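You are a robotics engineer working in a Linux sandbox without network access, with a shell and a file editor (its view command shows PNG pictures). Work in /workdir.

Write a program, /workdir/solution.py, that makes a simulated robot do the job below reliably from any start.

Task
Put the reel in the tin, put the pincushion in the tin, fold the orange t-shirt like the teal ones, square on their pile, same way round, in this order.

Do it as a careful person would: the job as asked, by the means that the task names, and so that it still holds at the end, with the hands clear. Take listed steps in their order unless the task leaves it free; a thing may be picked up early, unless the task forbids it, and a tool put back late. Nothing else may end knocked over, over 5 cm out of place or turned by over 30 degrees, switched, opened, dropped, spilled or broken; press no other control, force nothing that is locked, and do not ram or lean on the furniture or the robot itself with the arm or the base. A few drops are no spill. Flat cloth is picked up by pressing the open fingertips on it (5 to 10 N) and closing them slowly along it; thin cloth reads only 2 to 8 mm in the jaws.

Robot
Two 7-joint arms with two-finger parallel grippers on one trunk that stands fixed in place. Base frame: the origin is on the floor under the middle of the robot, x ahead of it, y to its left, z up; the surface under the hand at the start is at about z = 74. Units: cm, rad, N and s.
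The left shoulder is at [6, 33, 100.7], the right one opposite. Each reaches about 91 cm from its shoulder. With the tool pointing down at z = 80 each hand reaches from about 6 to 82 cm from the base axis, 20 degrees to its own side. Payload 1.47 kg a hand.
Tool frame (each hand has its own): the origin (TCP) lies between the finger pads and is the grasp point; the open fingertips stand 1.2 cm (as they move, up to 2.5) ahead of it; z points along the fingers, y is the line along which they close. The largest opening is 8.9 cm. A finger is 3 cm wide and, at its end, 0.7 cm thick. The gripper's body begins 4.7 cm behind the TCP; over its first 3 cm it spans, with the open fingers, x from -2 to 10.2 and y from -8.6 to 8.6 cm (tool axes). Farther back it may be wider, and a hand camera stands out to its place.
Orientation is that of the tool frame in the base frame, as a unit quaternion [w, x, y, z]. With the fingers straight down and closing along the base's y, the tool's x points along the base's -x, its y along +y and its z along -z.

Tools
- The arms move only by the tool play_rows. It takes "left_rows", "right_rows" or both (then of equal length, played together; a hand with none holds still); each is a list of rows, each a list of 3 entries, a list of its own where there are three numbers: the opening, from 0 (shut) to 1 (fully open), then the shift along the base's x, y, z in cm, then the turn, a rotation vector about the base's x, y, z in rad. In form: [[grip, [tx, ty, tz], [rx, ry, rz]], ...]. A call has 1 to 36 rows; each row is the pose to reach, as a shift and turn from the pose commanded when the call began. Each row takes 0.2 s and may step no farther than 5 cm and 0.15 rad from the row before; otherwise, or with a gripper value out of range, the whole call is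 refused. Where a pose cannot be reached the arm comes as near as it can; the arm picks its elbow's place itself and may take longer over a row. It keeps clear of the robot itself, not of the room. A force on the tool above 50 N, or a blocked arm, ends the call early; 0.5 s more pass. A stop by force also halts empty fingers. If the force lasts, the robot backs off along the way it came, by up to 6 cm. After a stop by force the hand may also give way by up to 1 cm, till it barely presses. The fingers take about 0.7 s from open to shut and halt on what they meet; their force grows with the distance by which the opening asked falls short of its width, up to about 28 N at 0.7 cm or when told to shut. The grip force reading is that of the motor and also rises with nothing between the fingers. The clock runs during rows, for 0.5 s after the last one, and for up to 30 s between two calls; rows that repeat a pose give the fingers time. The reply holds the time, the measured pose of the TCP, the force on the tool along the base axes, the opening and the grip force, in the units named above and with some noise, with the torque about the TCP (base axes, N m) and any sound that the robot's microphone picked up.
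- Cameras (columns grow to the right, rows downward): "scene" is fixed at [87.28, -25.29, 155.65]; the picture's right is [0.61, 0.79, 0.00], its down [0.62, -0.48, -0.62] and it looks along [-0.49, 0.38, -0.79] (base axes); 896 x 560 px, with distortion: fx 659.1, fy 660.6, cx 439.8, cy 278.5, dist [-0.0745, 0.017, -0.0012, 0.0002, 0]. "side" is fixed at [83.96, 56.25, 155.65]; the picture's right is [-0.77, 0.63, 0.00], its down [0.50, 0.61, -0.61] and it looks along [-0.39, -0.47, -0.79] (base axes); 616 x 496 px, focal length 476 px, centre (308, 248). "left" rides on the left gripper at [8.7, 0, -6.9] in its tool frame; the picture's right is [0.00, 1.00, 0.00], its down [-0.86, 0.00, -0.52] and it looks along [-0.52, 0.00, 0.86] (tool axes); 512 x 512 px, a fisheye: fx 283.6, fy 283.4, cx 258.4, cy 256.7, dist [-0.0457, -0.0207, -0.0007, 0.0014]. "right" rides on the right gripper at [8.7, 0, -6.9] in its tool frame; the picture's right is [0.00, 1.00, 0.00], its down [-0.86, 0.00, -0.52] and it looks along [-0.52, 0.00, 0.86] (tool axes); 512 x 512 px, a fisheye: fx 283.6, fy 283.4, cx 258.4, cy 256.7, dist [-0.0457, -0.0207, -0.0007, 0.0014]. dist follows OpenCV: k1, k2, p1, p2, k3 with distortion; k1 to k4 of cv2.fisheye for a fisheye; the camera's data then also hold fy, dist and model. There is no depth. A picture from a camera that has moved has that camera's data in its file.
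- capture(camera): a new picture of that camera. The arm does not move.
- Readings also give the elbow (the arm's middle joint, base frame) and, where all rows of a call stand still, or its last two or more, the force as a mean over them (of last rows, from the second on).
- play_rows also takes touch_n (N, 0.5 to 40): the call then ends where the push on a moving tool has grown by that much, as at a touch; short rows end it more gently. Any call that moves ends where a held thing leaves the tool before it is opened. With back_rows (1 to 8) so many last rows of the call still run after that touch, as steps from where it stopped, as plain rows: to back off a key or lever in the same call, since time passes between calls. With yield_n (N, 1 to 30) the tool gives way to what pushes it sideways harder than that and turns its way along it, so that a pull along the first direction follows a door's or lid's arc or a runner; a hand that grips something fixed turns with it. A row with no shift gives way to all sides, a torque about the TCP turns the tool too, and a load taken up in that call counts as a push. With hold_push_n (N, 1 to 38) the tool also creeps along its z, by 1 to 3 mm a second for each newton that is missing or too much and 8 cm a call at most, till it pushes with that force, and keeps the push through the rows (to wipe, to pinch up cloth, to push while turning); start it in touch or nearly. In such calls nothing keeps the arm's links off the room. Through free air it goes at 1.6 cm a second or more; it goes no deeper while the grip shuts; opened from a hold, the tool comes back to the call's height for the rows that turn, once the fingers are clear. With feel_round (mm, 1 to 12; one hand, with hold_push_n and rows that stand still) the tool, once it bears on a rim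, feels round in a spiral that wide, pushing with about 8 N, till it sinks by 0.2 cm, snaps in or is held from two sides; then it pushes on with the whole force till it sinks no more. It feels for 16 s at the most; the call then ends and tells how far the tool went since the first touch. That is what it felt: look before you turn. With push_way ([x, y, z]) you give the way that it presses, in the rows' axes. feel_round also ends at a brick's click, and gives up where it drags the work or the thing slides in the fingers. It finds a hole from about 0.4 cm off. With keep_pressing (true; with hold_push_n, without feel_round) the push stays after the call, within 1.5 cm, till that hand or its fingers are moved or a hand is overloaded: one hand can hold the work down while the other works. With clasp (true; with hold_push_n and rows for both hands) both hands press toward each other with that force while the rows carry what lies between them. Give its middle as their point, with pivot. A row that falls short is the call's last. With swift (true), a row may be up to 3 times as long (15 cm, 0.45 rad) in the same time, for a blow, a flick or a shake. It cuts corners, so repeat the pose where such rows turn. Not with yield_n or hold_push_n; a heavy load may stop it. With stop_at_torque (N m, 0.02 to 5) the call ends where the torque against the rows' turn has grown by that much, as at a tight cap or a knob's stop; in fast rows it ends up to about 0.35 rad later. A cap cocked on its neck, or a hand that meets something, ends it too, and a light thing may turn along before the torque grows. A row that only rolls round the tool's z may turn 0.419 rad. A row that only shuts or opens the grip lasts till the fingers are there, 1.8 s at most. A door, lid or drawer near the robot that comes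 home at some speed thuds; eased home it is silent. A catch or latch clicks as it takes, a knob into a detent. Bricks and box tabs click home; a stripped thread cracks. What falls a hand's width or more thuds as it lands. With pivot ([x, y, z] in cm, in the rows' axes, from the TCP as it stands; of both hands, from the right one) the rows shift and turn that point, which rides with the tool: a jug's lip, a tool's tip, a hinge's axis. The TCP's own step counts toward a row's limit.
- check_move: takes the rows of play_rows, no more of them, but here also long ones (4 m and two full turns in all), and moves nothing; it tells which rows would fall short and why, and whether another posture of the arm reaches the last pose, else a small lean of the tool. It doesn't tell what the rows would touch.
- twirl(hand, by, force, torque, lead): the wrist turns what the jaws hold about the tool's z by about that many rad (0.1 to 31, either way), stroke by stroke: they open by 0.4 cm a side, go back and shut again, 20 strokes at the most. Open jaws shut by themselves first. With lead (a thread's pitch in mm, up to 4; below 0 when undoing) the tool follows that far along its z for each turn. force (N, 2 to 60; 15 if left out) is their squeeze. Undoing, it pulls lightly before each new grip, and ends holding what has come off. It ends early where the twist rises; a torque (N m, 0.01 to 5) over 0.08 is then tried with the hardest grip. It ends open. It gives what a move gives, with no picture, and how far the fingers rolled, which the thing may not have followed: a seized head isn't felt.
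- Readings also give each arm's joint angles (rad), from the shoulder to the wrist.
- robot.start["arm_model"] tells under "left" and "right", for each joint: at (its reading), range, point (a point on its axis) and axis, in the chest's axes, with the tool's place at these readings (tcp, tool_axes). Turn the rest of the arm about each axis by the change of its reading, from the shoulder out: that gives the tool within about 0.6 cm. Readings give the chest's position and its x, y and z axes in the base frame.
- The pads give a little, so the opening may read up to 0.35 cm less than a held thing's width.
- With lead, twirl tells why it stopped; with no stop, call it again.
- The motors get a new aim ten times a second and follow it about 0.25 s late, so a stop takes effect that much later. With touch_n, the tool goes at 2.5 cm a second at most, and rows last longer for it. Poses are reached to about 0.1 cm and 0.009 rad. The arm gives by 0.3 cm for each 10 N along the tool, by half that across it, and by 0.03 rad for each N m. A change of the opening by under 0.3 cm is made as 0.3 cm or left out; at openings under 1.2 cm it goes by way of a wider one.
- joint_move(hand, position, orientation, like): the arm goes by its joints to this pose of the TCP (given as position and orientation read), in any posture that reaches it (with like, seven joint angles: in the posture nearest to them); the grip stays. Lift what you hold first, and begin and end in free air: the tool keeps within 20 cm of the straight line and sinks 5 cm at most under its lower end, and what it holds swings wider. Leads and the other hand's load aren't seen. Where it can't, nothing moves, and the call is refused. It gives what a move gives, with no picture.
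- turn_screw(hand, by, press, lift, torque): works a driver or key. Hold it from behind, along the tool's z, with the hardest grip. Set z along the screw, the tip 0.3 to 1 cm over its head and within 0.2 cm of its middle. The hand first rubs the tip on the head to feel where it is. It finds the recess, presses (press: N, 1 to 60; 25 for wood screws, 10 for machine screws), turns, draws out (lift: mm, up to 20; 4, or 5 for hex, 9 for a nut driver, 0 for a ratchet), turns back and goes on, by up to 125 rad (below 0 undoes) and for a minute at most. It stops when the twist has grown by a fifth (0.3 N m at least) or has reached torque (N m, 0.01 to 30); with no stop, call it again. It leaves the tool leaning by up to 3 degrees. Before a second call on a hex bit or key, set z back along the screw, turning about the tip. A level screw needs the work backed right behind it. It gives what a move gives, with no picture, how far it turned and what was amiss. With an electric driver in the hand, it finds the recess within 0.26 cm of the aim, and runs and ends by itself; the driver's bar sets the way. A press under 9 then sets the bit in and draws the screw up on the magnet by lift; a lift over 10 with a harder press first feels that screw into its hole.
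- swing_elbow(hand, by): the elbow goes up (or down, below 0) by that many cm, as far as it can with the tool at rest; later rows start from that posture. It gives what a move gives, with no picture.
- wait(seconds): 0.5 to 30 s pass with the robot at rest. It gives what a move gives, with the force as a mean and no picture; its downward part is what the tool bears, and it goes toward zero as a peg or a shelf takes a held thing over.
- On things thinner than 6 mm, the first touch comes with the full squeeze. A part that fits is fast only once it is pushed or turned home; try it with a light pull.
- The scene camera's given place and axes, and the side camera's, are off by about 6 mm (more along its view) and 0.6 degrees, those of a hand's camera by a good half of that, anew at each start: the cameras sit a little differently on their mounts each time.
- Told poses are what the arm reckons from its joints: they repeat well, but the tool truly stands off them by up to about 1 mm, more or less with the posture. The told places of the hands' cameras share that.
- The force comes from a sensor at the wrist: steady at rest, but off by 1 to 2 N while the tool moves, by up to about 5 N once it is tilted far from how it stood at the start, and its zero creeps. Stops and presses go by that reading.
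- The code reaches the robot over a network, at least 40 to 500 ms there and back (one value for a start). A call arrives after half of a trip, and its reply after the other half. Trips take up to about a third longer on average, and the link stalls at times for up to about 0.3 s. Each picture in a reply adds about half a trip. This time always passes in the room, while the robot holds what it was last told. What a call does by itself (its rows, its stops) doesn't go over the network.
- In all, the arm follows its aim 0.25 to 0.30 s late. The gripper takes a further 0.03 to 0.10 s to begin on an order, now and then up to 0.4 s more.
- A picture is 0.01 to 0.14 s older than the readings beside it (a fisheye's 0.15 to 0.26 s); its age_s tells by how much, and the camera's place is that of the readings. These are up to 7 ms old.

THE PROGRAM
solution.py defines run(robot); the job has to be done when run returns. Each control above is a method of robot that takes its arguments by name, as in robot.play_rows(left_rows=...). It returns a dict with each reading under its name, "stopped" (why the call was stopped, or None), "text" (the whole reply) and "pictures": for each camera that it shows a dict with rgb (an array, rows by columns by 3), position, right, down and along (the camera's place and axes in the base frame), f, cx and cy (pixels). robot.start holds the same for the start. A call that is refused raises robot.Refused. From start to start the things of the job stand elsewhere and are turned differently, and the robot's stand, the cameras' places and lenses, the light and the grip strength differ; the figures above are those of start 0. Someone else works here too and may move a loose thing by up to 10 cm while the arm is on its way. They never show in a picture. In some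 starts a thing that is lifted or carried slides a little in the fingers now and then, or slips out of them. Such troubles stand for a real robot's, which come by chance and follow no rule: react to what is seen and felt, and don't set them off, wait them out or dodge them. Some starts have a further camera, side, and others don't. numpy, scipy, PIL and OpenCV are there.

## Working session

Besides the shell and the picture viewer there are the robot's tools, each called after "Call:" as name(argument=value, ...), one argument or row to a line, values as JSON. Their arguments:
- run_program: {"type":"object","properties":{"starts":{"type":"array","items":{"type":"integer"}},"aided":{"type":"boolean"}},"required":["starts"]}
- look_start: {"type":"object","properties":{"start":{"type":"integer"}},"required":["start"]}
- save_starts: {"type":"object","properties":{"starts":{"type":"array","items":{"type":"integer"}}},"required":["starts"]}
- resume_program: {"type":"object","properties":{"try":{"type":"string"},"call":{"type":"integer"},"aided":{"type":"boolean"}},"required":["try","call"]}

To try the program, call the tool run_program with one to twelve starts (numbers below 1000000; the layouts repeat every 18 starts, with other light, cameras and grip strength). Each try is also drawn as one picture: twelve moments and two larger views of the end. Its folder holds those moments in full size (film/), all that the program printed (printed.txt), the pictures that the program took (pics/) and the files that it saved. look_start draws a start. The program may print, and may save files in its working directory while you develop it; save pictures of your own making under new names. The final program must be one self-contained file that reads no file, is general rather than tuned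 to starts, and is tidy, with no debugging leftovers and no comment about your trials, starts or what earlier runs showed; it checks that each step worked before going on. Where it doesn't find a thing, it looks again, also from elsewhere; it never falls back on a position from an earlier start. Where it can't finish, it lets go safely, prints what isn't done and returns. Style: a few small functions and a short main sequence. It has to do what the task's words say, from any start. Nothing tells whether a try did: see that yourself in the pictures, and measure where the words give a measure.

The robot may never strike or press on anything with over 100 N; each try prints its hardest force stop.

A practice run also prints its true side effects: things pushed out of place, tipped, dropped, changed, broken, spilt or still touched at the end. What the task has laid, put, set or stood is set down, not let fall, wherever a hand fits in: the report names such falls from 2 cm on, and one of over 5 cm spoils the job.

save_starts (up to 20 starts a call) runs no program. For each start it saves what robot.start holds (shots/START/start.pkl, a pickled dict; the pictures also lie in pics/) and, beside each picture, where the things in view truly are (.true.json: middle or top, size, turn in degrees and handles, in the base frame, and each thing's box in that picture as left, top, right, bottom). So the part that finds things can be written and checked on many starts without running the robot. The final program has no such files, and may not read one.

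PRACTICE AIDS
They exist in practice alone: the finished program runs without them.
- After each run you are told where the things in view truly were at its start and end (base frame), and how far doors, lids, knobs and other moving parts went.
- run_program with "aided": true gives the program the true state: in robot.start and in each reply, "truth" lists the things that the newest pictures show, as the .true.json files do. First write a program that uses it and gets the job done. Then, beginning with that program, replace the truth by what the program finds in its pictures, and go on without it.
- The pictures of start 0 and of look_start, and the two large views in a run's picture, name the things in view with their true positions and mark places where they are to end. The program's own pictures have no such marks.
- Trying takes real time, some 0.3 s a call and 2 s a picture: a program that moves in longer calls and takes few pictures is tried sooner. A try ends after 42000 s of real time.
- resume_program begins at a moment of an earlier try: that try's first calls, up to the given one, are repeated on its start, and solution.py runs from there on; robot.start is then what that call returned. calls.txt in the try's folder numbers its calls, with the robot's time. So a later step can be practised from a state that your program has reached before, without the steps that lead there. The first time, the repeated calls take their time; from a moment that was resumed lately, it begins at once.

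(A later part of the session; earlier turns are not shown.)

Call:
run_program(
  starts=[112,130,148,166,184,202,220,164,162,167,169,177],
  aided=true,
)

```text
start 112: the program ran to its end; ended at 431 s after 227 calls; force stops 0; side effects: none; picture: runs/026_start112/film.png
truly, at the start (base frame, cm): reel middle [71.8, -35.7, 75.5], turned 11.0 degrees; mending tin top [74.6, -16.7, 74.4], turned -87.0 degrees; pincushion middle [41.1, -47.3, 75.6], turned 77.0 degrees; orange t-shirt middle [57.5, -54.3, 76.6], its own corners (two of the hem, then the upper outer ends) [[58.1, -56.2, 74.1], [60.6, -50.0, 74.1], [62.1, -46.0, 74.5], [55.6, -64.1, 74.1]], the middle of its top edge [66.7, -47.4, 74.1], 24% lying open; tin middle [74.6, -16.7, 75.7], turned -87.0 degrees; folded teal t-shirt middle [46.5, -79.6, 77.1], turned -160.0 degrees
truly, at the end (base frame, cm): reel middle [72.2, -14.9, 75.9], turned 94.0 degrees; mending tin top [74.8, -16.1, 74.4], turned -87.0 degrees; pincushion middle [77.9, -15.7, 76.0], turned 103.0 degrees; orange t-shirt middle [46.8, -78.2, 79.5], its own corners (two of the hem, then the upper outer ends) [[51.2, -84.1, 80.2], [47.3, -83.3, 79.0], [46.4, -83.4, 79.6], [48.3, -77.1, 79.0]], the middle of its top edge [53.5, -86.9, 78.3], 28% lying open
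variant relay

start 130: the program ran to its end; ended at 350 s after 164 calls; force stops 0; side effects: order tee on the floor; picture: runs/026_start130/film.png
truly, at the start (base frame, cm): reel middle [71.8, -35.7, 75.5], turned 11.0 degrees; mending tin top [74.6, -16.7, 74.4], turned -87.0 degrees; pincushion middle [41.1, -47.3, 75.6], turned 77.0 degrees; orange t-shirt middle [57.5, -54.3, 76.6], its own corners (two of the hem, then the upper outer ends) [[58.1, -56.2, 74.1], [60.6, -50.0, 74.1], [62.1, -46.0, 74.5], [55.6, -64.1, 74.1]], the middle of its top edge [66.7, -47.4, 74.1], 24% lying open; tin middle [74.6, -16.7, 75.7], turned -87.0 degrees; folded teal t-shirt middle [46.5, -79.6, 77.1], turned -160.0 degrees; folded teal t-shirt middle [46.4, -80.4, 75.0], turned -162.0 degrees
truly, at the end (base frame, cm): reel middle [72.1, -16.1, 75.9], turned -81.0 degrees; mending tin top [74.7, -16.1, 74.4], turned -85.0 degrees; pincushion middle [77.5, -15.5, 76.0], turned 106.0 degrees; orange t-shirt middle [39.9, -33.4, 1.6], its own corners (two of the hem, then the upper outer ends) [[36.4, -45.6, 0.1], [43.6, -51.1, 0.2], [43.4, -18.4, 0.1], [30.8, -23.8, 1.3]], the middle of its top edge [50.3, -26.8, 2.3], 34% lying open
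variant relay
Not done: fold the shirt onto the pile (the shirt was not found).

start 148: the program ran to its end; ended at 382 s after 202 calls; force stops 0; side effects: none; picture: runs/026_start148/film.png
truly, at the start (base frame, cm): reel middle [71.8, -35.7, 75.5], turned 11.0 degrees; mending tin top [74.6, -16.7, 74.4], turned -87.0 degrees; pincushion middle [41.1, -47.3, 75.6], turned 77.0 degrees; orange t-shirt middle [57.5, -54.3, 76.6], its own corners (two of the hem, then the upper outer ends) [[58.1, -56.2, 74.1], [60.6, -50.0, 74.1], [62.1, -46.0, 74.5], [55.6, -64.1, 74.1]], the middle of its top edge [66.7, -47.4, 74.1], 24% lying open; tin middle [74.6, -16.7, 75.7], turned -87.0 degrees; folded teal t-shirt middle [46.5, -79.6, 77.1], turned -160.0 degrees
truly, at the end (base frame, cm): reel middle [72.3, -17.5, 75.9], turned -85.0 degrees; mending tin top [74.7, -15.9, 74.4], turned -87.0 degrees; pincushion middle [77.6, -15.2, 76.0], turned 103.0 degrees; orange t-shirt middle [46.3, -78.0, 79.5], its own corners (two of the hem, then the upper outer ends) [[50.2, -84.2, 79.6], [49.8, -84.9, 78.3], [41.4, -86.8, 79.0], [51.3, -79.6, 79.1]], the middle of its top edge [52.1, -87.9, 78.3], 26% lying open
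variant plain

start 166: the program ran to its end; ended at 434 s after 183 calls; force stops 0; side effects: order tee is still touched; picture: runs/026_start166/film.png
truly, at the start (base frame, cm): reel middle [71.8, -35.7, 75.5], turned 11.0 degrees; mending tin top [74.6, -16.7, 74.4], turned -87.0 degrees; pincushion middle [41.1, -47.3, 75.6], turned 77.0 degrees; orange t-shirt middle [57.5, -54.3, 76.6], its own corners (two of the hem, then the upper outer ends) [[58.1, -56.2, 74.1], [60.6, -50.0, 74.1], [62.1, -46.0, 74.5], [55.6, -64.1, 74.1]], the middle of its top edge [66.7, -47.4, 74.1], 24% lying open; tin middle [74.6, -16.7, 75.7], turned -87.0 degrees; folded teal t-shirt middle [46.5, -79.6, 77.1], turned -160.0 degrees; folded teal t-shirt middle [46.4, -80.4, 75.0], turned -162.0 degrees
truly, at the end (base frame, cm): reel middle [79.2, -3.2, 75.9], turned 93.0 degrees; mending tin top [82.5, -5.5, 74.4], turned -87.0 degrees; pincushion middle [85.4, -5.3, 76.0], turned 102.0 degrees; orange t-shirt middle [61.3, 13.9, 110.5], its own corners (two of the hem, then the upper outer ends) [[59.1, 12.3, 86.6], [64.0, 15.8, 91.3], [62.5, 20.4, 114.5], [68.6, 14.6, 107.1]], the middle of its top edge [60.3, 15.6, 131.3], 9% lying open; tin middle [82.5, -5.5, 75.7], turned -87.0 degrees
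variant high
time

start 184: the program ran to its end; ended at 401 s after 199 calls; force stops 0; side effects: none; picture: runs/026_start184/film.png
truly, at the start (base frame, cm): reel middle [71.8, -35.7, 75.5], turned 11.0 degrees; mending tin top [74.6, -16.7, 74.4], turned -87.0 degrees; pincushion middle [41.1, -47.3, 75.6], turned 77.0 degrees; orange t-shirt middle [57.5, -54.3, 76.6], its own corners (two of the hem, then the upper outer ends) [[58.1, -56.2, 74.1], [60.6, -50.0, 74.1], [62.1, -46.0, 74.5], [55.6, -64.1, 74.1]], the middle of its top edge [66.7, -47.4, 74.1], 24% lying open; folded teal t-shirt middle [46.5, -79.6, 77.1], turned -160.0 degrees; folded teal t-shirt middle [46.4, -80.4, 75.0], turned -162.0 degrees; tin middle [74.6, -16.7, 75.7], turned -87.0 degrees
truly, at the end (base frame, cm): reel middle [72.2, -16.2, 75.9], turned -80.0 degrees; mending tin top [74.8, -16.1, 74.4], turned -87.0 degrees; pincushion middle [77.6, -15.7, 76.0], turned 101.0 degrees; orange t-shirt middle [47.0, -78.0, 79.4], its own corners (two of the hem, then the upper outer ends) [[52.8, -83.9, 79.4], [47.9, -87.4, 79.0], [45.0, -82.0, 79.3], [49.2, -78.0, 79.0]], the middle of its top edge [52.4, -86.9, 78.3], 27% lying open
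variant plain

start 202: the program ran to its end; ended at 485 s after 207 calls; force stops 0; side effects: order tee is still touched; picture: runs/026_start202/film.png
truly, at the start (base frame, cm): reel middle [71.7, -35.8, 75.5], turned 11.0 degrees; mending tin top [74.5, -16.7, 74.4], turned -87.0 degrees; pincushion middle [41.1, -47.3, 75.6], turned 77.0 degrees; orange t-shirt middle [57.5, -54.4, 76.6], its own corners (two of the hem, then the upper outer ends) [[58.0, -56.2, 74.1], [60.6, -50.0, 74.1], [62.1, -46.1, 74.5], [55.6, -64.1, 74.1]], the middle of its top edge [66.6, -47.4, 74.1], 24% lying open; folded teal t-shirt middle [46.5, -79.6, 77.1], turned -160.0 degrees; folded teal t-shirt middle [46.4, -80.4, 75.0], turned -162.0 degrees
truly, at the end (base frame, cm): reel middle [78.0, -0.9, 75.9], turned 93.0 degrees; mending tin top [80.9, -4.4, 74.4], turned -86.0 degrees; pincushion middle [83.8, -4.2, 76.0], turned 105.0 degrees; orange t-shirt middle [61.8, 15.1, 104.3], its own corners (two of the hem, then the upper outer ends) [[64.0, 22.6, 81.2], [64.1, 22.2, 97.4], [58.1, 19.0, 129.1], [63.5, 12.3, 84.8]], the middle of its top edge [67.9, 17.4, 109.8], 9% lying open; tin middle [80.9, -4.4, 75.7], turned -86.0 degrees
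variant trail
time

start 220: the program ran to its end; ended at 481 s after 208 calls; force stops 0; side effects: none; picture: runs/026_start220/film.png
truly, at the start (base frame, cm): reel middle [71.8, -35.7, 75.5], turned 11.0 degrees; mending tin top [74.6, -16.7, 74.4], turned -87.0 degrees; pincushion middle [41.1, -47.3, 75.6], turned 77.0 degrees; orange t-shirt middle [57.5, -54.3, 76.6], its own corners (two of the hem, then the upper outer ends) [[58.1, -56.2, 74.1], [60.6, -50.0, 74.1], [62.1, -46.0, 74.5], [55.6, -64.1, 74.1]], the middle of its top edge [66.7, -47.4, 74.1], 24% lying open
truly, at the end (base frame, cm): reel middle [79.0, -4.7, 75.9], turned 94.0 degrees; mending tin top [82.5, -5.2, 74.4], turned -86.0 degrees; pincushion middle [85.4, -5.0, 76.0], turned 103.0 degrees; orange t-shirt middle [62.9, -25.9, 75.4], its own corners (two of the hem, then the upper outer ends) [[67.9, -21.1, 75.8], [68.9, -23.3, 75.3], [65.6, -27.3, 75.7], [59.8, -20.3, 75.3]], the middle of its top edge [71.2, -18.6, 75.0], 26% lying open; folded teal t-shirt middle [46.5, -79.6, 77.1], turned -160.0 degrees; folded teal t-shirt middle [46.4, -80.4, 75.0], turned -162.0 degrees
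variant trail
time

start 164: the program ran to its end; ended at 446 s after 218 calls; force stops 0; side effects: none; picture: runs/026_start164/film.png
truly, at the start (base frame, cm): reel middle [61.8, -15.5, 75.5], turned -164.0 degrees; mending tin top [76.4, -19.0, 74.4], turned 63.0 degrees; pincushion middle [43.1, -32.5, 75.6], turned 130.0 degrees; orange t-shirt middle [60.2, -41.2, 76.6], its own corners (two of the hem, then the upper outer ends) [[60.9, -43.0, 74.1], [62.6, -36.5, 74.1], [63.7, -32.4, 74.5], [59.7, -51.1, 74.1]], the middle of its top edge [68.3, -33.0, 74.1], 24% lying open; folded teal t-shirt middle [43.5, -75.6, 77.1], turned -165.0 degrees; folded teal t-shirt middle [43.1, -76.3, 75.0], turned -168.0 degrees; tin middle [76.4, -19.0, 75.7], turned 63.0 degrees
truly, at the end (base frame, cm): reel middle [73.7, -15.0, 75.9], turned 63.0 degrees; mending tin top [76.5, -17.7, 74.4], turned 63.0 degrees; pincushion middle [79.2, -18.7, 76.0], turned 99.0 degrees; orange t-shirt middle [43.9, -73.4, 79.3], its own corners (two of the hem, then the upper outer ends) [[47.0, -79.6, 78.8], [41.8, -80.4, 78.9], [43.0, -80.7, 78.4], [46.8, -75.5, 79.3]], the middle of its top edge [49.8, -83.8, 76.9], 30% lying open
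variant relay

start 162: the program ran to its end; ended at 181 s after 91 calls; force stops 0; side effects: none; picture: runs/026_start162/film.png
truly, at the start (base frame, cm): reel middle [50.7, 7.6, 75.5], turned -60.0 degrees; mending tin top [57.6, 35.3, 74.4], turned -57.0 degrees; pincushion middle [48.1, -13.1, 75.6], turned 76.0 degrees; orange t-shirt middle [64.8, -6.5, 76.6], its own corners (two of the hem, then the upper outer ends) [[66.3, -7.7, 74.1], [64.6, -1.2, 74.1], [63.5, 2.9, 74.5], [69.1, -15.4, 74.1]], the middle of its top edge [67.9, 4.5, 74.1], 24% lying open; tin middle [57.6, 35.3, 75.7], turned -57.0 degrees
truly, at the end (base frame, cm): reel middle [55.0, 34.1, 75.9], turned 123.0 degrees; mending tin top [57.6, 35.3, 74.4], turned -57.0 degrees; pincushion middle [60.0, 37.3, 76.0], turned 157.0 degrees; orange t-shirt middle [63.7, -1.5, 74.4], its own corners (two of the hem, then the upper outer ends) [[86.0, 13.3, 75.2], [86.1, -15.2, 74.3], [56.6, -22.7, 74.1], [52.4, 21.9, 74.5]], the middle of its top edge [43.8, -1.9, 74.2], 96% lying open
variant relay
time

start 167: the program ran to its end; ended at 404 s after 194 calls; force stops 0; side effects: none; picture: runs/026_start167/film.png
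truly, at the start (base frame, cm): reel middle [56.3, 12.7, 75.5], turned 171.0 degrees; mending tin top [69.9, 34.1, 74.4], turned -158.0 degrees; pincushion middle [60.6, -5.0, 75.6], turned 107.0 degrees; orange t-shirt middle [75.4, 12.3, 76.6], its own corners (two of the hem, then the upper outer ends) [[77.3, 12.4, 74.1], [71.9, 16.3, 74.1], [68.4, 18.8, 74.5], [84.4, 8.2, 74.1]], the middle of its top edge [70.8, 22.9, 74.1], 24% lying open
truly, at the end (base frame, cm): reel middle [71.9, 32.5, 75.9], turned 22.0 degrees; mending tin top [70.1, 35.0, 74.4], turned -157.0 degrees; pincushion middle [69.2, 38.1, 76.0], turned 76.0 degrees; orange t-shirt middle [56.2, 8.8, 75.0], its own corners (two of the hem, then the upper outer ends) [[53.6, 34.2, 74.2], [59.7, 13.6, 74.2], [51.8, -16.2, 74.6], [72.1, 21.2, 74.7]], the middle of its top edge [63.7, -3.6, 74.2], 48% lying open
variant strip
Not done: fold the shirt onto the pile (the shirt could not be laid out flat).

start 169: the program ran to its end; ended at 425 s after 199 calls; force stops 0; side effects: order pile was pushed out of place; picture: runs/026_start169/film.png
truly, at the start (base frame, cm): reel middle [51.0, 28.7, 75.5], turned 43.0 degrees; mending tin top [54.7, 47.5, 74.4], turned -63.0 degrees; pincushion middle [48.4, -28.3, 75.6], turned -25.0 degrees; orange t-shirt middle [62.7, 9.2, 76.6], its own corners (two of the hem, then the upper outer ends) [[64.4, 8.4, 74.1], [61.3, 14.3, 74.1], [59.2, 18.0, 74.5], [68.9, 1.5, 74.1]], the middle of its top edge [63.2, 20.7, 74.1], 24% lying open; tin middle [54.7, 47.5, 75.7], turned -63.0 degrees
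truly, at the end (base frame, cm): reel middle [52.3, 46.5, 75.9], turned 117.0 degrees; mending tin top [54.7, 47.5, 74.4], turned -63.0 degrees; pincushion middle [57.3, 49.1, 76.0], turned 60.0 degrees; orange t-shirt middle [50.2, -4.6, 75.4], its own corners (two of the hem, then the upper outer ends) [[57.7, 11.6, 74.5], [50.7, 18.9, 74.2], [56.9, -5.3, 74.1], [59.3, -21.3, 75.0]], the middle of its top edge [50.9, -24.5, 75.3], 38% lying open
variant sleeve
time

start 177: the program ran to its end; ended at 425 s after 190 calls; force stops 0; side effects: order tee is still touched; picture: runs/026_start177/film.png
truly, at the start (base frame, cm): reel middle [53.4, 16.7, 75.5], turned 144.0 degrees; mending tin top [75.9, 35.5, 74.4], turned -151.0 degrees; pincushion middle [66.6, -7.8, 75.6], turned 86.0 degrees; orange t-shirt middle [76.3, 7.3, 76.6], its own corners (two of the hem, then the upper outer ends) [[78.0, 6.4, 74.1], [75.4, 12.6, 74.1], [73.7, 16.5, 74.5], [81.8, -0.9, 74.1]], the middle of its top edge [77.9, 18.7, 74.1], 24% lying open
truly, at the end (base frame, cm): reel middle [75.2, 46.9, 75.9], turned -151.0 degrees; mending tin top [76.4, 44.0, 74.4], turned -152.0 degrees; pincushion middle [77.9, 42.0, 76.0], turned 58.0 degrees; orange t-shirt middle [60.4, 14.2, 105.5], its own corners (two of the hem, then the upper outer ends) [[58.6, 18.1, 101.7], [59.2, 17.7, 129.2], [65.0, 18.7, 101.2], [53.5, 13.9, 83.6]], the middle of its top edge [69.5, 13.3, 91.6], 13% lying open; folded teal t-shirt middle [66.5, -26.9, 77.1], turned -56.0 degrees; folded teal t-shirt middle [67.6, -27.3, 75.0], turned -59.0 degrees
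variant high
time
```

```bash
cd /workdir; for s in 112 130 148 184 202 220 166; do echo "== $s"; grep -E "^M (variant|forced|flap|other|hem|flat|put_down|recovered|grip|time)|TEXT" runs/026_start$s/log.txt | cut -c1-150 | head -34; done
```

```text
== 112
   TEXT ["stopped in row 4 (right hand): the force on the tool changed by as much as was asked; the commanded pose now lies on the row's line, as far 
M flap ('right', -1) [56.3,-64.3,75.0] o 0.56 S3 [56.4,-63.9,74.4]
M flap ('left', -1) [48.7,-34.4,75.0] o 0.4 S3 [49.2,-35.8,74.7]
M variant L4 relay
M other True 0.4 0.36
M hem t168 31.1
M grip True [0.2, 0.32]
M flat t196 True (s40.3 d25.0 a-93) [[3.3,-12.6],[1.0,13.7],[30.8,19.3],[32.3,-15.0],[43.4,-0.2]] z77.5
M forced relay t196
M hem t200 30.5
M grip True [0.2, 0.16]
M flat t226 True (s39.1 d25.1 a-96) [[2.6,-12.3],[0.8,13.0],[32.4,17.0],[32.4,-14.8],[43.1,-0.3]] z76.8
M grip True [0.4]
M grip True [0.2]
M grip True [0.32]
M grip True [0.32]
   TEXT ["stopped in row 6 (right hand): the force on the tool changed by as much as was asked; the commanded pose now lies on the row's line, as far 
   TEXT ["stopped in row 6 (right hand): the force on the tool changed by as much as was asked; the commanded pose now lies on the row's line, as far 
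M grip True [0.44, 0.36]
   TEXT ["stopped in row 5 (right hand): the force on the tool changed by as much as was asked; the commanded pose now lies on the row's line, as far 
   TEXT ['right hand out of reach, approached as far as the arm can: row 1']
   TEXT ["stopped in row 6 (right hand): the force on the tool changed by as much as was asked; the commanded pose now lies on the row's line, as far 
   TEXT ['left hand out of reach, approached as far as the arm can: row 1']
M grip True [0.76, 0.76]
M put_down t387 (s-3.0 d12.7 a44)
   TEXT ["stopped in row 5 (right hand): the force on the tool changed by as much as was asked; the commanded pose now lies on the row's line, as far 
== 130
   TEXT ["stopped in row 4 (right hand): the force on the tool changed by as much as was asked; the commanded pose now lies on the row's line, as far 
   TEXT ["stopped in row 4 (right hand): the force on the tool changed by as much as was asked; the commanded pose now lies on the row's line, as far 
M flap ('right', -1) [55.9,-63.6,75.0] o 0.72 S3 [56.0,-63.9,74.0]
M flap ('left', -1) [47.9,-33.0,75.0] o 0.4 S3 [49.3,-34.7,74.1]
M variant L4 relay
M other True 0.36 0.32
M hem t177 30.7
M grip True [0.07, 0.32]
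   TEXT ['stopped in row 25 (left hand): the held thing left the tool; the commanded pose is now the measured one']
M flat t204 False (s36.3 d20.9 a-79) [[19.9,15.0],[-0.2,13.6],[33.5,4.2],[42.4,-8.1],[42.1,8.5]] z79.0
M hem t208 None
M flap ('right', -1) [55.3,-59.7,75.0] o 0.5 S3 [49.1,-57.3,74.6]
M flap ('left', -1) [50.2,-35.2,75.0] o 0.36 S3 [53.5,-37.2,74.1]
M other True 0.36 0.25
M put_down t271 (s6.8 d26.8 a43)
M put_down t323 None
M put_down t346 None
== 148
   TEXT ["stopped in row 4 (right hand): the force on the tool changed by as much as was asked; the commanded pose now lies on the row's line, as far 
   TEXT ["stopped in row 4 (right hand): the force on the tool changed by as much as was asked; the commanded pose now lies on the row's line, as far 
M flap ('right', -1) [56.1,-64.2,75.0] o 0.76 S3 [56.2,-63.8,74.1]
M flap ('left', -1) [48.5,-34.7,75.0] o 0.48 S3 [49.0,-35.8,74.2]
M variant L4 plain
M other True 0.48 0.23
M hem t159 31.1
M grip True [0.21, 0.36]
M flat t187 True (s40.5 d23.3 a-89) [[3.0,-14.1],[2.1,14.6],[36.2,13.8],[32.2,-15.4],[43.4,-0.3]] z76.7
M grip True [0.48]
M grip True [0.4]
M grip True [0.36]
M grip True [0.4]
   TEXT ["stopped in row 5 (right hand): the force on the tool changed by as much as was asked; the commanded pose now lies on the row's line, as far 
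   TEXT ['right hand out of reach, approached as far as the arm can: row 1']
M grip True [0.61, 0.57]
   TEXT ["stopped in row 5 (right hand): the force on the tool changed by as much as was asked; the commanded pose now lies on the row's line, as far 
   TEXT ["stopped in row 6 (right hand): the force on the tool changed by as much as was asked; the commanded pose now lies on the row's line, as far 
M grip True [0.71, 0.67]
M put_down t341 (s-1.9 d12.3 a44)
   TEXT ["stopped in row 6 (right hand): the force on the tool changed by as much as was asked; the commanded pose now lies on the row's line, as far 
== 184
   TEXT ["stopped in row 4 (right hand): the force on the tool changed by as much as was asked; the commanded pose now lies on the row's line, as far 
   TEXT ["stopped in row 4 (right hand): the force on the tool changed by as much as was asked; the commanded pose now lies on the row's line, as far 
M flap ('right', -1) [56.3,-64.3,75.0] o 0.52 S3 [56.5,-64.0,74.4]
M flap ('left', -1) [49.0,-35.6,75.0] o 0.44 S3 [49.4,-35.9,74.6]
M variant L4 plain
M other True 0.44 0.32
M hem t165 30.9
M grip True [0.2, 0.28]
M flat t192 True (s37.8 d25.4 a-94) [[5.2,-13.2],[0.7,13.9],[30.5,19.4],[32.5,-15.6],[43.3,0.1]] z77.2
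M grip True [0.48]
M grip True [0.44]
M grip True [0.4]
M grip True [0.4]
   TEXT ["stopped in row 6 (right hand): the force on the tool changed by as much as was asked; the commanded pose now lies on the row's line, as far 
M grip True [0.36, 0.6]
   TEXT ["stopped in row 6 (right hand): the force on the tool changed by as much as was asked; the commanded pose now lies on the row's line, as far 
   TEXT ["stopped in row 6 (right hand): the force on the tool changed by as much as was asked; the commanded pose now lies on the row's line, as far 
M grip True [0.72, 0.72]
M put_down t355 (s-2.3 d12.4 a42)
   TEXT ["stopped in row 6 (right hand): the force on the tool changed by as much as was asked; the commanded pose now lies on the row's line, as far 
   TEXT ['stopped in row 2 (right hand): the held thing left the tool; the commanded pose is now the measured one']
== 202
   TEXT ["stopped in row 4 (right hand): the force on the tool changed by as much as was asked; the commanded pose now lies on the row's line, as far 
   TEXT ["stopped in row 4 (right hand): the force on the tool changed by as much as was asked; the commanded pose now lies on the row's line, as far 
M flap ('right', -1) [56.8,-65.4,75.0] o 0.44 S3 [57.2,-64.1,74.1]
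M flap ('left', -1) [50.0,-34.5,75.0] o 0.68 S3 [49.9,-35.2,74.1]
M variant L4 trail
M other True 0.64 0.24
M hem t190 30.4
M grip True [0.2, 0.24]
   TEXT ['left hand out of reach, approached as far as the arm can: row 2 (row 2: the arm would meet the other arm; short by 1.1 cm and 0.035 rad)']
   TEXT ['left hand out of reach, approached as far as the arm can: row 1 (row 1: the arm would meet the other arm; short by 1.2 cm and 0.0 rad)']
   TEXT ["stopped in row 3 (right hand): the force on the tool changed by as much as was asked; the commanded pose now lies on the row's line, as far 
M put_down t222 (s18.1 d20.1 a43)
M hem t225 None
M flap ('right', -1) [54.8,-43.9,75.0] o 0.44 S3 [53.5,-44.9,74.7]
M flap ('left', -1) [50.1,-36.1,75.0] o 0.48 S3 [47.4,-33.9,75.0]
M other True 0.48 0.35
M hem t293 None
M flap ('right', -1) [32.8,-54.9,75.0] o 0.4 S3 [62.2,-17.9,75.4]
M flap ('right', -1) [50.2,-37.0,75.0] o 0.4 S3 [77.2,-57.5,75.1]
M flap ('left', -1) [49.7,-35.9,75.0] o 0.4 S3 [75.0,-64.4,74.9]
M other True 0.4 0.33
M hem t375 None
M flap ('right', -1) [31.5,-53.1,75.0] o 0.44 S3 [30.3,-54.4,74.1]
M flap ('left', -1) [50.1,-36.2,75.0] o 0.44 S3 [48.2,-34.6,74.1]
M other True 0.44 0.35
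M put_down t430 (s7.3 d30.9 a43)
M flap ('right', -1) [33.3,-54.6,75.0] o 0.53 S3 [59.2,-20.0,74.1]
M flap ('left', -1) [48.1,-34.0,75.0] o 0.4 S3 [74.0,-59.5,74.7]
M time
== 220
   TEXT ["stopped in row 4 (right hand): the force on the tool changed by as much as was asked; the commanded pose now lies on the row's line, as far 
   TEXT ["stopped in row 4 (right hand): the force on the tool changed by as much as was asked; the commanded pose now lies on the row's line, as far 
M flap ('right', -1) [55.8,-64.1,75.0] o 0.67 S3 [55.9,-63.8,74.1]
M flap ('left', -1) [47.7,-34.8,75.0] o 0.48 S3 [49.1,-35.7,74.2]
M variant L4 trail
M other True 0.48 0.25
M hem t187 29.3
M grip True [0.39, 0.45]
M flat t216 False (s38.4 d21.8 a-64) [[-4.6,-12.8],[6.2,13.9],[11.0,13.1],[30.4,-13.1],[19.4,4.0]] z79.1
M hem t222 32.9
M grip True [0.28, 0.2]
M flat t248 False (s30.9 d24.2 a-71) [[-9.4,-12.1],[11.0,-9.3],[7.0,13.3],[24.9,-13.8],[14.5,10.1]] z78.5
M hem t253 None
M flap ('right', -1) [55.4,-45.1,75.0] o 0.48 S3 [53.4,-46.6,75.7]
M flap ('left', -1) [49.2,-35.1,75.0] o 0.31 S3 [47.5,-33.9,75.2]
M other True 0.28 0.25
M hem t320 30.8
M grip True [0.36, 0.39]
M flat t349 True (s38.9 d22.9 a-90) [[1.7,-13.4],[0.8,15.0],[30.2,19.5],[30.2,-13.8],[43.2,-0.1]] z77.1
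M grip True [0.48]
M grip True [0.48]
M grip True [0.39]
M grip True [0.31]
   TEXT ["stopped in row 6 (right hand): the force on the tool changed by as much as was asked; the commanded pose now lies on the row's line, as far 
   TEXT ["stopped in row 5 (right hand): the force on the tool changed by as much as was asked; the commanded pose now lies on the row's line, as far 
M grip True [0.31, 0.48]
   TEXT ["stopped in row 5 (right hand): the force on the tool changed by as much as was asked; the commanded pose now lies on the row's line, as far 
M time
M put_down t481 (s25.4 d11.7 a43)
== 166
   TEXT ["stopped in row 4 (right hand): the force on the tool changed by as much as was asked; the commanded pose now lies on the row's line, as far 
   TEXT ["stopped in row 4 (right hand): the force on the tool changed by as much as was asked; the commanded pose now lies on the row's line, as far 
M flap ('right', -1) [55.6,-63.9,75.0] o 0.64 S3 [55.8,-63.8,74.1]
M flap ('left', -1) [47.5,-34.5,75.0] o 0.44 S3 [48.8,-35.5,74.1]
M variant L4 high
M other True 0.44 0.29
M hem t181 29.6
M grip True [0.36, 0.33]
M forced high t197
   TEXT ["stopped in row 3 (right hand): the force on the tool changed by as much as was asked; the commanded pose now lies on the row's line, as far 
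M put_down t215 (s20.2 d20.0 a44)
M hem t218 None
M flap ('right', -1) [60.8,-44.1,75.0] o 0.72 S3 [55.7,-36.5,74.1]
M flap ('left', -1) [49.8,-35.5,75.0] o 0.56 S3 [69.5,-62.9,74.1]
M other True 0.56 0.23
M hem t288 None
M flap ('right', -1) [29.1,-50.2,75.0] o 0.4 S3 [29.6,-49.4,74.1]
M flap ('right', -1) [50.4,-36.7,75.0] o 0.48 S3 [62.6,-47.1,74.1]
M flap ('left', -1) [50.2,-35.7,75.0] o 0.33 S3 [61.5,-48.2,74.1]
M other True 0.33 0.23
M hem t372 None
M flap ('right', -1) [32.6,-53.8,75.0] o 0.33 S3 [38.7,-32.7,64.6]
M flap ('right', -1) [49.1,-37.8,75.0] o 0.33 S3 [67.2,-44.8,75.0]
M flap ('left', -1) [48.9,-36.7,75.0] o 0.44 S3 [67.0,-42.9,74.9]
M time
```

```bash
cd /workdir && python3 fin.py view/a.png 026 112 148 184 164
```

```text
(no output)
```

View /workdir/view/a.png

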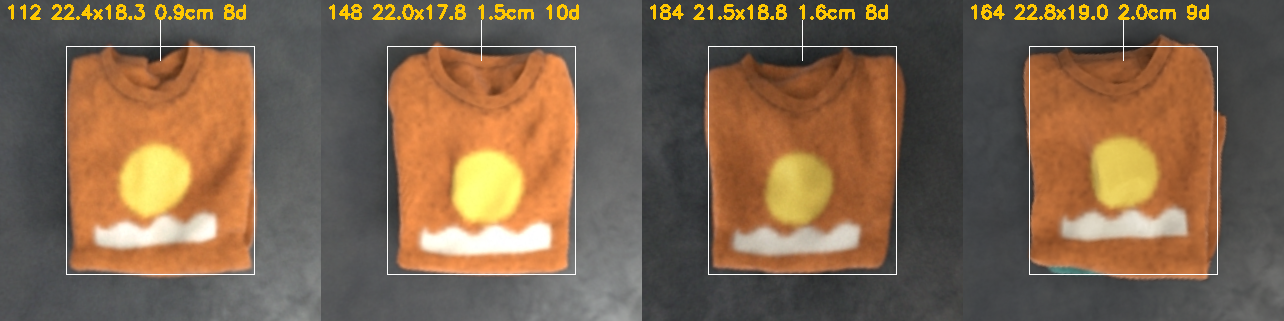

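```bash
cd /workdir && echo 130; grep -n -A14 "^M hem t177" runs/026_start130/log.txt | cut -c1-330 | grep -v " pic "; echo ...; grep -A12 "^M other True 0.36 0.25" runs/026_start130/log.txt | cut -c1-330 | grep -v " pic "; echo 202; grep -A16 "^M hem t190" runs/026_start202/log.txt | cut -c1-330 | grep -v " pic "
```

```text
130
109:M hem t177 30.7
110-#95 play_ 18 ['pinch:1018', 'lay_by_hem:1225'] t=182.3 r=2390 L[63.8,-26.5,81.5] F[0.0,-0.1,0.2] o=4.68 e=15 q=[0.7,1.1,0.1,1.1,-0.6,-0.1,0.6] R[46.4,-51.6,81.3] F[-0.1,0.2,0.7] o=4.72 e=-36 q=[-0.1,0.2,-0.3,2.3,0.1,0.6,0.2]
111-#96 play_ 4 ['pinch:1020', 'lay_by_hem:1225'] t=183.8 r=2430 L[63.9,-26.8,76.9] F[-0.2,0.7,4.1] o=4.68 e=14 q=[0.7,1.3,0.1,1.0,-0.6,-0.1,0.7] R[46.5,-51.5,76.5] F[-1.1,0.3,4.4] o=4.72 e=-36 q=[-0.2,0.3,-0.3,2.3,0.2,0.5,0.1]
112-#97 play_ 4 ['pinch:1025', 'lay_by_hem:1225'] t=185.3 r=2524 L[62.3,-28.5,76.9] F[0.4,0.7,5.4] o=0.07 e=13 q=[0.8,1.3,-0.0,1.0,-0.6,-0.1,0.7] R[48.0,-49.8,76.7] F[-0.7,-0.8,8.3] o=0.32 e=-36 q=[-0.1,0.3,-0.2,2.3,0.2,0.5,0.2]
113-M grip True [0.07, 0.32]
114-#98 play_ 28 ['lay_by_hem:1234', 'lay_out:1284'] t=190.9 r=2781 L[40.0,-38.8,121.2] F[0.5,0.0,0.3] o=0.0 e=17 q=[0.9,0.5,0.3,1.3,-0.4,0.2,1.9] R[53.8,-62.1,122.1] F[0.0,0.0,0.8] o=0.32 e=-38 q=[-0.2,0.3,-0.4,1.0,0.1,1.7,-1.2]
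115-   TEXT ['stopped in row 25 (left hand): the held thing left the tool; the commanded pose is now the measured one']
116-#99 play_ 19 ['lay_by_hem:1235', 'lay_out:1284'] t=195.6 r=2987 L[69.1,-13.1,77.3] F[0.1,0.3,0.2] o=0.0 e=18 q=[0.5,1.1,0.2,1.0,-0.3,0.7,1.6] R[87.5,-31.9,77.3] F[-0.3,-0.7,2.1] o=0.32 e=-30 q=[0.1,1.2,-0.2,1.1,0.3,0.3,-1.0]
117-#100 play_ 5 ['let_go:1039', 'leave_laid:1173'] t=197.4 r=3047 L[69.0,-13.3,87.1] F[0.5,-0.1,-0.2] o=4.43 e=19 q=[0.5,1.0,0.3,1.0,-0.3,0.8,1.6] R[87.5,-32.0,87.3] F[0.4,-0.3,2.5] o=4.43 e=-30 q=[0.1,1.0,-0.2,1.1,0.3,0.4,-1.0]
118-#101 play_ 24 ['look_at_cloth:816', 'lay_out:1275'] t=203.7 r=3065 L[37.0,36.0,119.9] F[0.1,0.1,0.1] o=8.89 e=32 q=[-0.1,-0.4,0.0,1.8,0.0,1.8,-0.0] R[56.6,-38.0,113.9] F[0.3,0.0,1.1] o=4.43 e=-34 q=[0.4,0.0,-0.5,1.6,0.0,1.4,-0.0]
120-M flat t204 False (s36.3 d20.9 a-79) [[19.9,15.0],[-0.2,13.6],[33.5,4.2],[42.4,-8.1],[42.1,8.5]] z79.0
121-M unwind t204
122-#103 joint 0 ['unwind:265', '_unw:1668'] t=205.9 r=3073 L[48.0,27.0,108.0] F[0.0,0.2,0.3] o=8.89 e=34 q=[0.1,-0.5,0.0,2.3,0.0,0.9,-0.0]
123-#104 joint 0 ['unwind:265', '_unw:1668'] t=207.7 r=3078 R[48.0,-26.9,107.9] F[0.5,0.0,1.5] o=4.43 e=-34 q=[0.1,-0.5,0.0,2.3,0.0,0.9,0.0]
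...
M other True 0.36 0.25
#123 play_ 36 ['open_by_sleeves:1196', 'lay_out:1272'] t=260.2 r=4506 L[60.2,-18.4,78.0] F[-0.5,-0.4,0.5] o=0.36 e=17 q=[0.5,1.1,0.5,1.0,-0.5,0.9,-1.4] R[33.6,-52.5,78.0] F[0.1,1.1,0.6] o=0.25 e=-36 q=[-0.0,0.0,-0.6,2.6,0.0,0.6,-1.5]
#124 play_ 5 ['let_go:1039', 'leave_laid:1173'] t=262.7 r=4619 L[61.0,-17.7,87.4] F[0.0,0.1,0.0] o=3.56 e=17 q=[0.5,1.0,0.5,0.9,-0.5,1.1,-1.4] R[32.9,-53.2,87.1] F[0.1,0.5,0.6] o=3.53 e=-35 q=[-0.1,-0.3,-0.6,2.6,-0.2,0.9,-1.3]
#125 play_ 32 ['look_at_cloth:816', 'lay_out:1275'] t=270.6 r=4638 L[37.0,36.0,120.0] F[-0.1,0.1,0.1] o=8.68 e=29 q=[-0.4,-0.5,0.2,1.8,0.1,1.8,-0.1] R[49.3,-39.6,106.2] F[0.3,0.3,0.9] o=3.56 e=-34 q=[-0.0,-0.2,-0.1,2.0,-0.0,1.2,0.0]
M put_down t271 (s6.8 d26.8 a43)
#127 play_ 8 ['look_at_cloth:816', 'see_folded:829'] t=274.0 r=4648 R[41.8,-73.0,106.0] F[-0.4,0.6,0.9] o=3.53 e=-38 q=[-0.4,0.1,-0.5,1.7,0.1,1.2,-0.0]
M see t274 teal 4.2 (s-25.0 d37.0 a-26) [21.0,17.3] ends [10.9,10.9] [8.4,8.9,9.2] [8.7,8.8,9.1] [('[0.6,-0.5]', 0), ('[1.3,-0.9]', -2)] 
#129 play_ 7 ['find:609', 'find_flap:1056'] t=277.1 r=4656 R[53.8,-46.9,106.0] F[-0.2,0.5,1.1] o=3.56 e=-34 q=[-0.1,-0.1,-0.2,1.9,-0.0,1.2,0.0]
#131 play_ 5 ['find:604', 'find_flap:1056'] t=280.2 r=4666 L[58.3,33.0,111.9] F[-0.1,0.1,0.2] o=8.68 e=33 q=[-0.3,0.1,0.3,1.6,-0.0,1.4,0.0] R[37.0,-43.9,120.0] F[0.1,0.2,0.7] o=8.89 e=-33 q=[-0.1,-0.4,-0.2,1.8,-0.1,1.8,0.1]
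202
M hem t190 30.4
#97 play_ 18 ['pinch:1018', 'lay_by_hem:1225'] t=195.9 r=2481 L[61.3,-26.5,81.3] F[0.9,1.1,-1.6] o=4.69 e=15 q=[0.6,1.1,0.3,1.1,-0.9,0.4,0.8] R[44.5,-50.8,81.3] F[-0.2,0.0,0.1] o=4.64 e=-35 q=[0.1,0.1,-0.5,2.4,0.1,0.6,0.1]
#98 play_ 4 ['pinch:1020', 'lay_by_hem:1225'] t=197.5 r=2531 L[61.4,-26.6,76.9] F[0.7,1.6,3.4] o=4.69 e=14 q=[0.7,1.2,0.3,1.0,-0.9,0.3,0.8] R[44.5,-50.9,76.6] F[-0.7,0.1,3.0] o=4.69 e=-34 q=[0.1,0.3,-0.5,2.4,0.3,0.5,0.0]
#99 play_ 4 ['pinch:1025', 'lay_by_hem:1225'] t=199.1 r=2622 L[60.0,-28.4,77.0] F[1.6,1.8,5.4] o=0.2 e=13 q=[0.7,1.2,0.3,1.0,-0.9,0.4,0.9] R[46.0,-49.1,76.7] F[-1.7,-1.4,8.5] o=0.24 e=-34 q=[0.1,0.3,-0.5,2.4,0.3,0.5,0.1]
M grip True [0.2, 0.24]
#100 play_ 28 ['lay_by_hem:1234', 'lay_out:1284'] t=205.9 r=2903 L[37.0,-44.6,120.5] F[1.4,-1.0,-4.2] o=0.2 e=12 q=[1.1,0.7,-0.0,1.1,-0.6,-0.2,2.6] R[57.3,-66.0,122.1] F[-1.2,0.8,-0.3] o=0.24 e=-38 q=[-0.1,0.4,-0.6,1.0,0.2,1.5,-1.5]
#101 play_ 18 ['lay_by_hem:1235', 'lay_out:1284'] t=207.6 r=2968 L[37.5,-45.3,115.8] F[1.9,0.2,-4.5] o=0.2 e=12 q=[1.0,0.8,0.2,1.1,-0.6,-0.0,2.5] R[57.8,-66.4,115.5] F[-1.3,0.4,-0.7] o=0.24 e=-40 q=[-0.3,0.5,-0.5,0.9,0.3,1.6,-1.5]
   TEXT ['left hand out of reach, approached as far as the arm can: row 2 (row 2: the arm would meet the other arm; short by 1.1 cm and 0.035 rad)']
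#102 play_ 3 ['let_go:1039', 'put_down:1545'] t=209.3 r=3037 L[37.4,-45.3,116.0] F[0.4,0.0,-2.9] o=3.17 e=12 q=[1.0,0.8,0.2,1.1,-0.6,-0.0,2.5]
   TEXT ['left hand out of reach, approached as far as the arm can: row 1 (row 1: the arm would meet the other arm; short by 1.2 cm and 0.0 rad)']
#103 play_ 24 ['put_down:1548', 'leave_laid:1171'] t=214.9 r=3234 L[37.0,35.9,120.0] F[-0.1,0.5,-0.8] o=8.89 e=35 q=[0.1,-0.5,-0.1,1.8,-0.1,1.8,0.1] R[67.8,-39.2,118.0] F[-0.6,-0.3,-0.5] o=0.24 e=-32 q=[0.2,0.4,-0.5,1.0,0.2,1.5,-0.2]
#104 play_ 9 ['put_down:1549', 'leave_laid:1171'] t=217.6 r=3346 R[59.7,-31.0,81.4] F[-0.7,0.3,0.0] o=0.24 e=-29 q=[0.4,0.4,-0.4,2.0,0.2,0.8,-0.2]
#105 play_ 3 ['put_down:1550', 'leave_laid:1171'] t=220.2 r=3465 R[59.7,-31.0,78.3] F[-0.5,0.4,3.0] o=0.24 e=-28 q=[0.4,0.5,-0.3,2.0,0.3,0.7,-0.2]
   TEXT ["stopped in row 3 (right hand): the force on the tool changed by as much as was asked; the commanded pose now lies on the row's line, as far along as the tool got"]
#106 play_ 5 ['let_go:1039', 'put_down:1552'] t=222.4 r=3555 R[59.6,-31.0,87.1] F[-0.4,0.2,-0.6] o=6.01 e=-29 q=[0.4,0.3,-0.4,1.9,0.2,0.9,-0.1]
M put_down t222 (s18.1 d20.1 a43)
#107 play_ 5 ['look_at_cloth:816', 'lay_out:1275'] t=224.6 r=3560 R[48.7,-39.9,106.3] F[-0.6,0.5,-0.1] o=6.01 e=-36 q=[0.3,-0.3,-0.4,2.1,-0.1,1.2,0.1]
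```

```bash
cd /workdir && for s in 167 169 177 162 164; do echo "== $s"; grep -E "^M (variant|forced|flap|other|hem|flat|put_down|recovered|time|tip)" runs/026_start$s/log.txt | cut -c1-130 | head -34; done; grep -h -B1 "held thing left" runs/026_start184/log.txt | cut -c1-260
```

```text
== 167
M flap ('left', 1) [85.0,8.1,75.0] o 0.46 S3 [84.2,8.4,74.2]
M variant S strip
M tip [56.2,13.1,91.7] S2,h1 [[56.0,12.9,90.9],[62.8,7.9,91.1]]
M other True 0.46 0.23
M hem t139 31.1
M flat t163 True (s11.3 d40.2 a-179) [[0.6,-15.1],[1.1,14.2],[38.0,15.2],[36.2,-18.6],[42.2,-0.3]] z76.1
M forced strip t220
M put_down t220 (s12.2 d18.9 a0)
M flap ('left', 1) [84.7,16.4,75.0] o 0.61 S3 [51.3,13.8,75.3]
M tip [60.6,11.0,88.0] S2,h1 [[65.4,13.0,86.7],[69.5,18.8,113.3]]
M other True 0.49 0.42
M hem t262 31.3
M hem t275 29.7
M flat t300 False (s10.6 d40.9 a-178) [[36.9,-19.8],[37.2,6.3],[5.2,4.8],[0.2,-13.7],[7.2,5.6]] z78.0
M hem t305 None
M flap ('left', 1) [84.6,-0.2,75.0] o 0.53 S3 [87.0,24.3,75.3]
M tip [58.8,9.9,89.2] S2,h1 [[57.1,15.5,123.2],[60.9,5.0,99.4]]
M other True 0.49 0.27
M hem t342 None
M flap ('left', 1) [55.8,-13.4,75.0] o 0.3 S3 [63.0,2.2,74.2]
M tip [54.8,13.8,84.7] S2,h1 [[54.9,14.9,83.1],[56.1,16.3,102.9]]
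M other True 0.3 0.19
M hem t380 None
M put_down t380 (s8.3 d14.0 a0)
M put_down t401 (s8.3 d14.0 a0)
== 169
M flap ('left', 1) [69.5,1.8,75.0] o 0.48 S3 [69.3,2.1,74.4]
M variant S sleeve
M forced sleeve t121
M other False 0.48 8.88
M put_down t147 (s-0.0 d20.0 a-1)
M flap ('left', 1) [61.0,-6.8,75.0] o 0.61 S3 [55.8,2.4,78.3]
M tip [59.7,18.0,91.9] S2,h1 [[54.7,9.1,97.0],[60.6,14.6,128.4]]
M tip [59.5,17.9,92.0] S2,h1 [[56.7,11.2,96.4],[60.6,14.6,128.4]]
M tip [59.8,18.0,91.7] S2,h1 [[57.0,11.3,96.4],[60.6,14.6,128.4]]
M other True 0.61 0.17
M put_down t208 (s-0.0 d20.0 a-1)
M flap ('left', 1) [60.7,-7.9,75.0] o 0.71 S3 [59.1,1.9,74.1]
M tip [63.5,16.3,96.9] S2,h1 [[60.6,6.8,107.3],[65.2,17.4,97.5]]
M other True 0.63 0.4
M hem t257 27.3
M flat t281 False (s0.2 d46.0 a-176) [[12.4,17.5],[11.1,19.1],[19.7,8.2],[16.1,-8.4],[8.9,-13.1]] z77.6
M hem t287 28.2
M flat t311 False (s-1.4 d43.2 a-179) [[12.5,17.2],[9.2,19.0],[18.6,7.4],[16.5,-10.3],[8.4,-14.4]] z77.5
M hem t317 33.2
M flat t340 False (s-3.2 d41.8 a175) [[13.6,14.8],[5.3,17.4],[19.3,5.3],[14.5,-14.0],[6.1,-15.6]] z79.1
M hem t345 None
M flap ('right', -1) [78.5,-18.5,75.0] o 0.36 S3 [70.1,12.5,74.2]
M flap ('left', 1) [50.6,0.4,75.0] o 0.57 S3 [74.0,-0.2,74.1]
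M tip [54.7,17.5,88.0] S2,h1 [[59.1,6.8,99.3],[59.5,17.3,128.8]]
M tip [54.7,17.9,87.8] S2,h1 [[59.5,7.3,99.2],[59.5,17.3,128.8]]
M other True 0.48 0.23
M put_down t413 (s2.4 d27.2 a-1)
M time
M put_down t424 (s-2.7 d10.0 a-1)
== 177
M flap ('left', 1) [82.8,-0.7,75.0] o 0.47 S3 [81.7,-0.6,74.1]
M variant S high
M tip [52.7,11.4,90.6] S2,h1 [[54.1,13.0,90.6],[62.8,5.9,91.9]]
M other True 0.44 0.36
M hem t152 31.6
M forced high t165
M put_down t180 (s0.0 d20.2 a0)
M hem t182 None
M flap ('left', 1) [70.7,-5.6,75.0] o 0.44 S3 [68.8,7.4,74.4]
M tip [57.6,6.5,90.0] S2,h1 [[54.2,16.8,107.6],[61.5,17.6,131.9]]
M other True 0.36 0.29
M hem t231 None
M flap ('left', 1) [54.5,-11.2,75.0] o 0.44 S3 [54.4,-13.3,75.4]
M tip [58.2,9.7,84.9] S2,h1 [[61.1,19.0,87.5],[59.0,9.9,85.2]]
M other True 0.44 0.21
M hem t270 None
M flap ('left', 1) [54.4,-13.1,75.0] o 0.31 S3 [57.1,32.6,75.0]
M tip [49.9,15.0,89.8] S2,h1 [[63.4,10.1,98.7],[59.0,18.2,129.0]]
M other True 0.29 0.23
M put_down t304 (s8.6 d9.3 a0)
M flap ('left', 1) [55.2,26.4,75.0] o 0.6 S3 [65.3,-11.9,75.9]
M tip [52.0,18.4,89.2] S2,h1 [[52.9,10.4,102.9],[57.4,19.3,128.4]]
M other True 0.57 0.16
M hem t348 None
M flap ('left', 1) [53.8,-10.9,75.0] o 0.6 S3 [53.5,-12.9,74.7]
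M tip [56.0,9.1,85.6] S2,h1 [[58.5,15.4,88.5],[58.4,7.7,84.5]]
M other True 0.57 0.36
M hem t398 None
M flap ('left', 1) [55.4,-14.0,75.0] o 0.44 S3 [57.4,32.2,75.4]
M tip [50.7,13.4,84.2] S2,h1 [[65.0,18.7,101.2],[59.2,17.7,129.2]]
M time
== 162
M flap ('left', 1) [70.7,-14.9,75.0] o 0.68 S3 [71.4,-14.5,74.0]
M variant S relay
M tip [58.1,9.9,91.2] S2,h1 [[57.8,9.5,90.7],[63.7,9.6,89.2]]
M other True 0.36 0.24
M hem t131 31.4
M flat t154 True (s-0.7 d45.2 a-179) [[0.6,-14.0],[1.0,16.4],[34.4,24.9],[30.4,-18.5],[43.0,0.4]] z76.8
M forced relay t154
M hem t159 31.2
M flat t181 True (s-1.2 d45.5 a-179) [[1.0,-13.7],[1.5,14.8],[31.1,21.7],[34.4,-23.0],[43.5,0.6]] z76.9
M recovered t181
M put_down t181 (s-0.2 d23.2 a-1)
== 164
M flap ('right', -1) [60.2,-50.9,75.0] o 0.52 S3 [60.4,-50.9,74.6]
M flap ('left', -1) [46.5,-28.7,75.0] o 0.52 S3 [47.6,-30.0,74.4]
M variant T relay
M tip [63.2,8.4,86.9] S2,h1 [[63.1,7.6,87.1],[69.3,14.7,86.7]]
M other True 0.52 0.24
M hem t181 31.2
M flat t211 True (s42.4 d26.2 a-88) [[2.1,-13.5],[1.5,14.7],[31.5,15.4],[33.1,-17.5],[43.4,-0.2]] z77.0
M forced relay t211
M hem t216 30.7
M flat t248 True (s41.1 d26.9 a-92) [[1.7,-14.4],[1.2,14.5],[35.5,13.9],[32.8,-16.7],[43.4,-0.4]] z76.1
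M put_down t402 (s-8.6 d14.7 a44)
#179 play_ 2 ['slide:887', 'slide_to:909'] t=369.9 r=7568 R[46.8,-79.4,85.6] F[-0.3,0.9,0.1] o=8.84 e=-46 q=[-0.5,0.7,-0.4,1.5,0.3,1.0,-0.2]
   TEXT ['stopped in row 2 (right hand): the held thing left the tool; the commanded pose is now the measured one']
```

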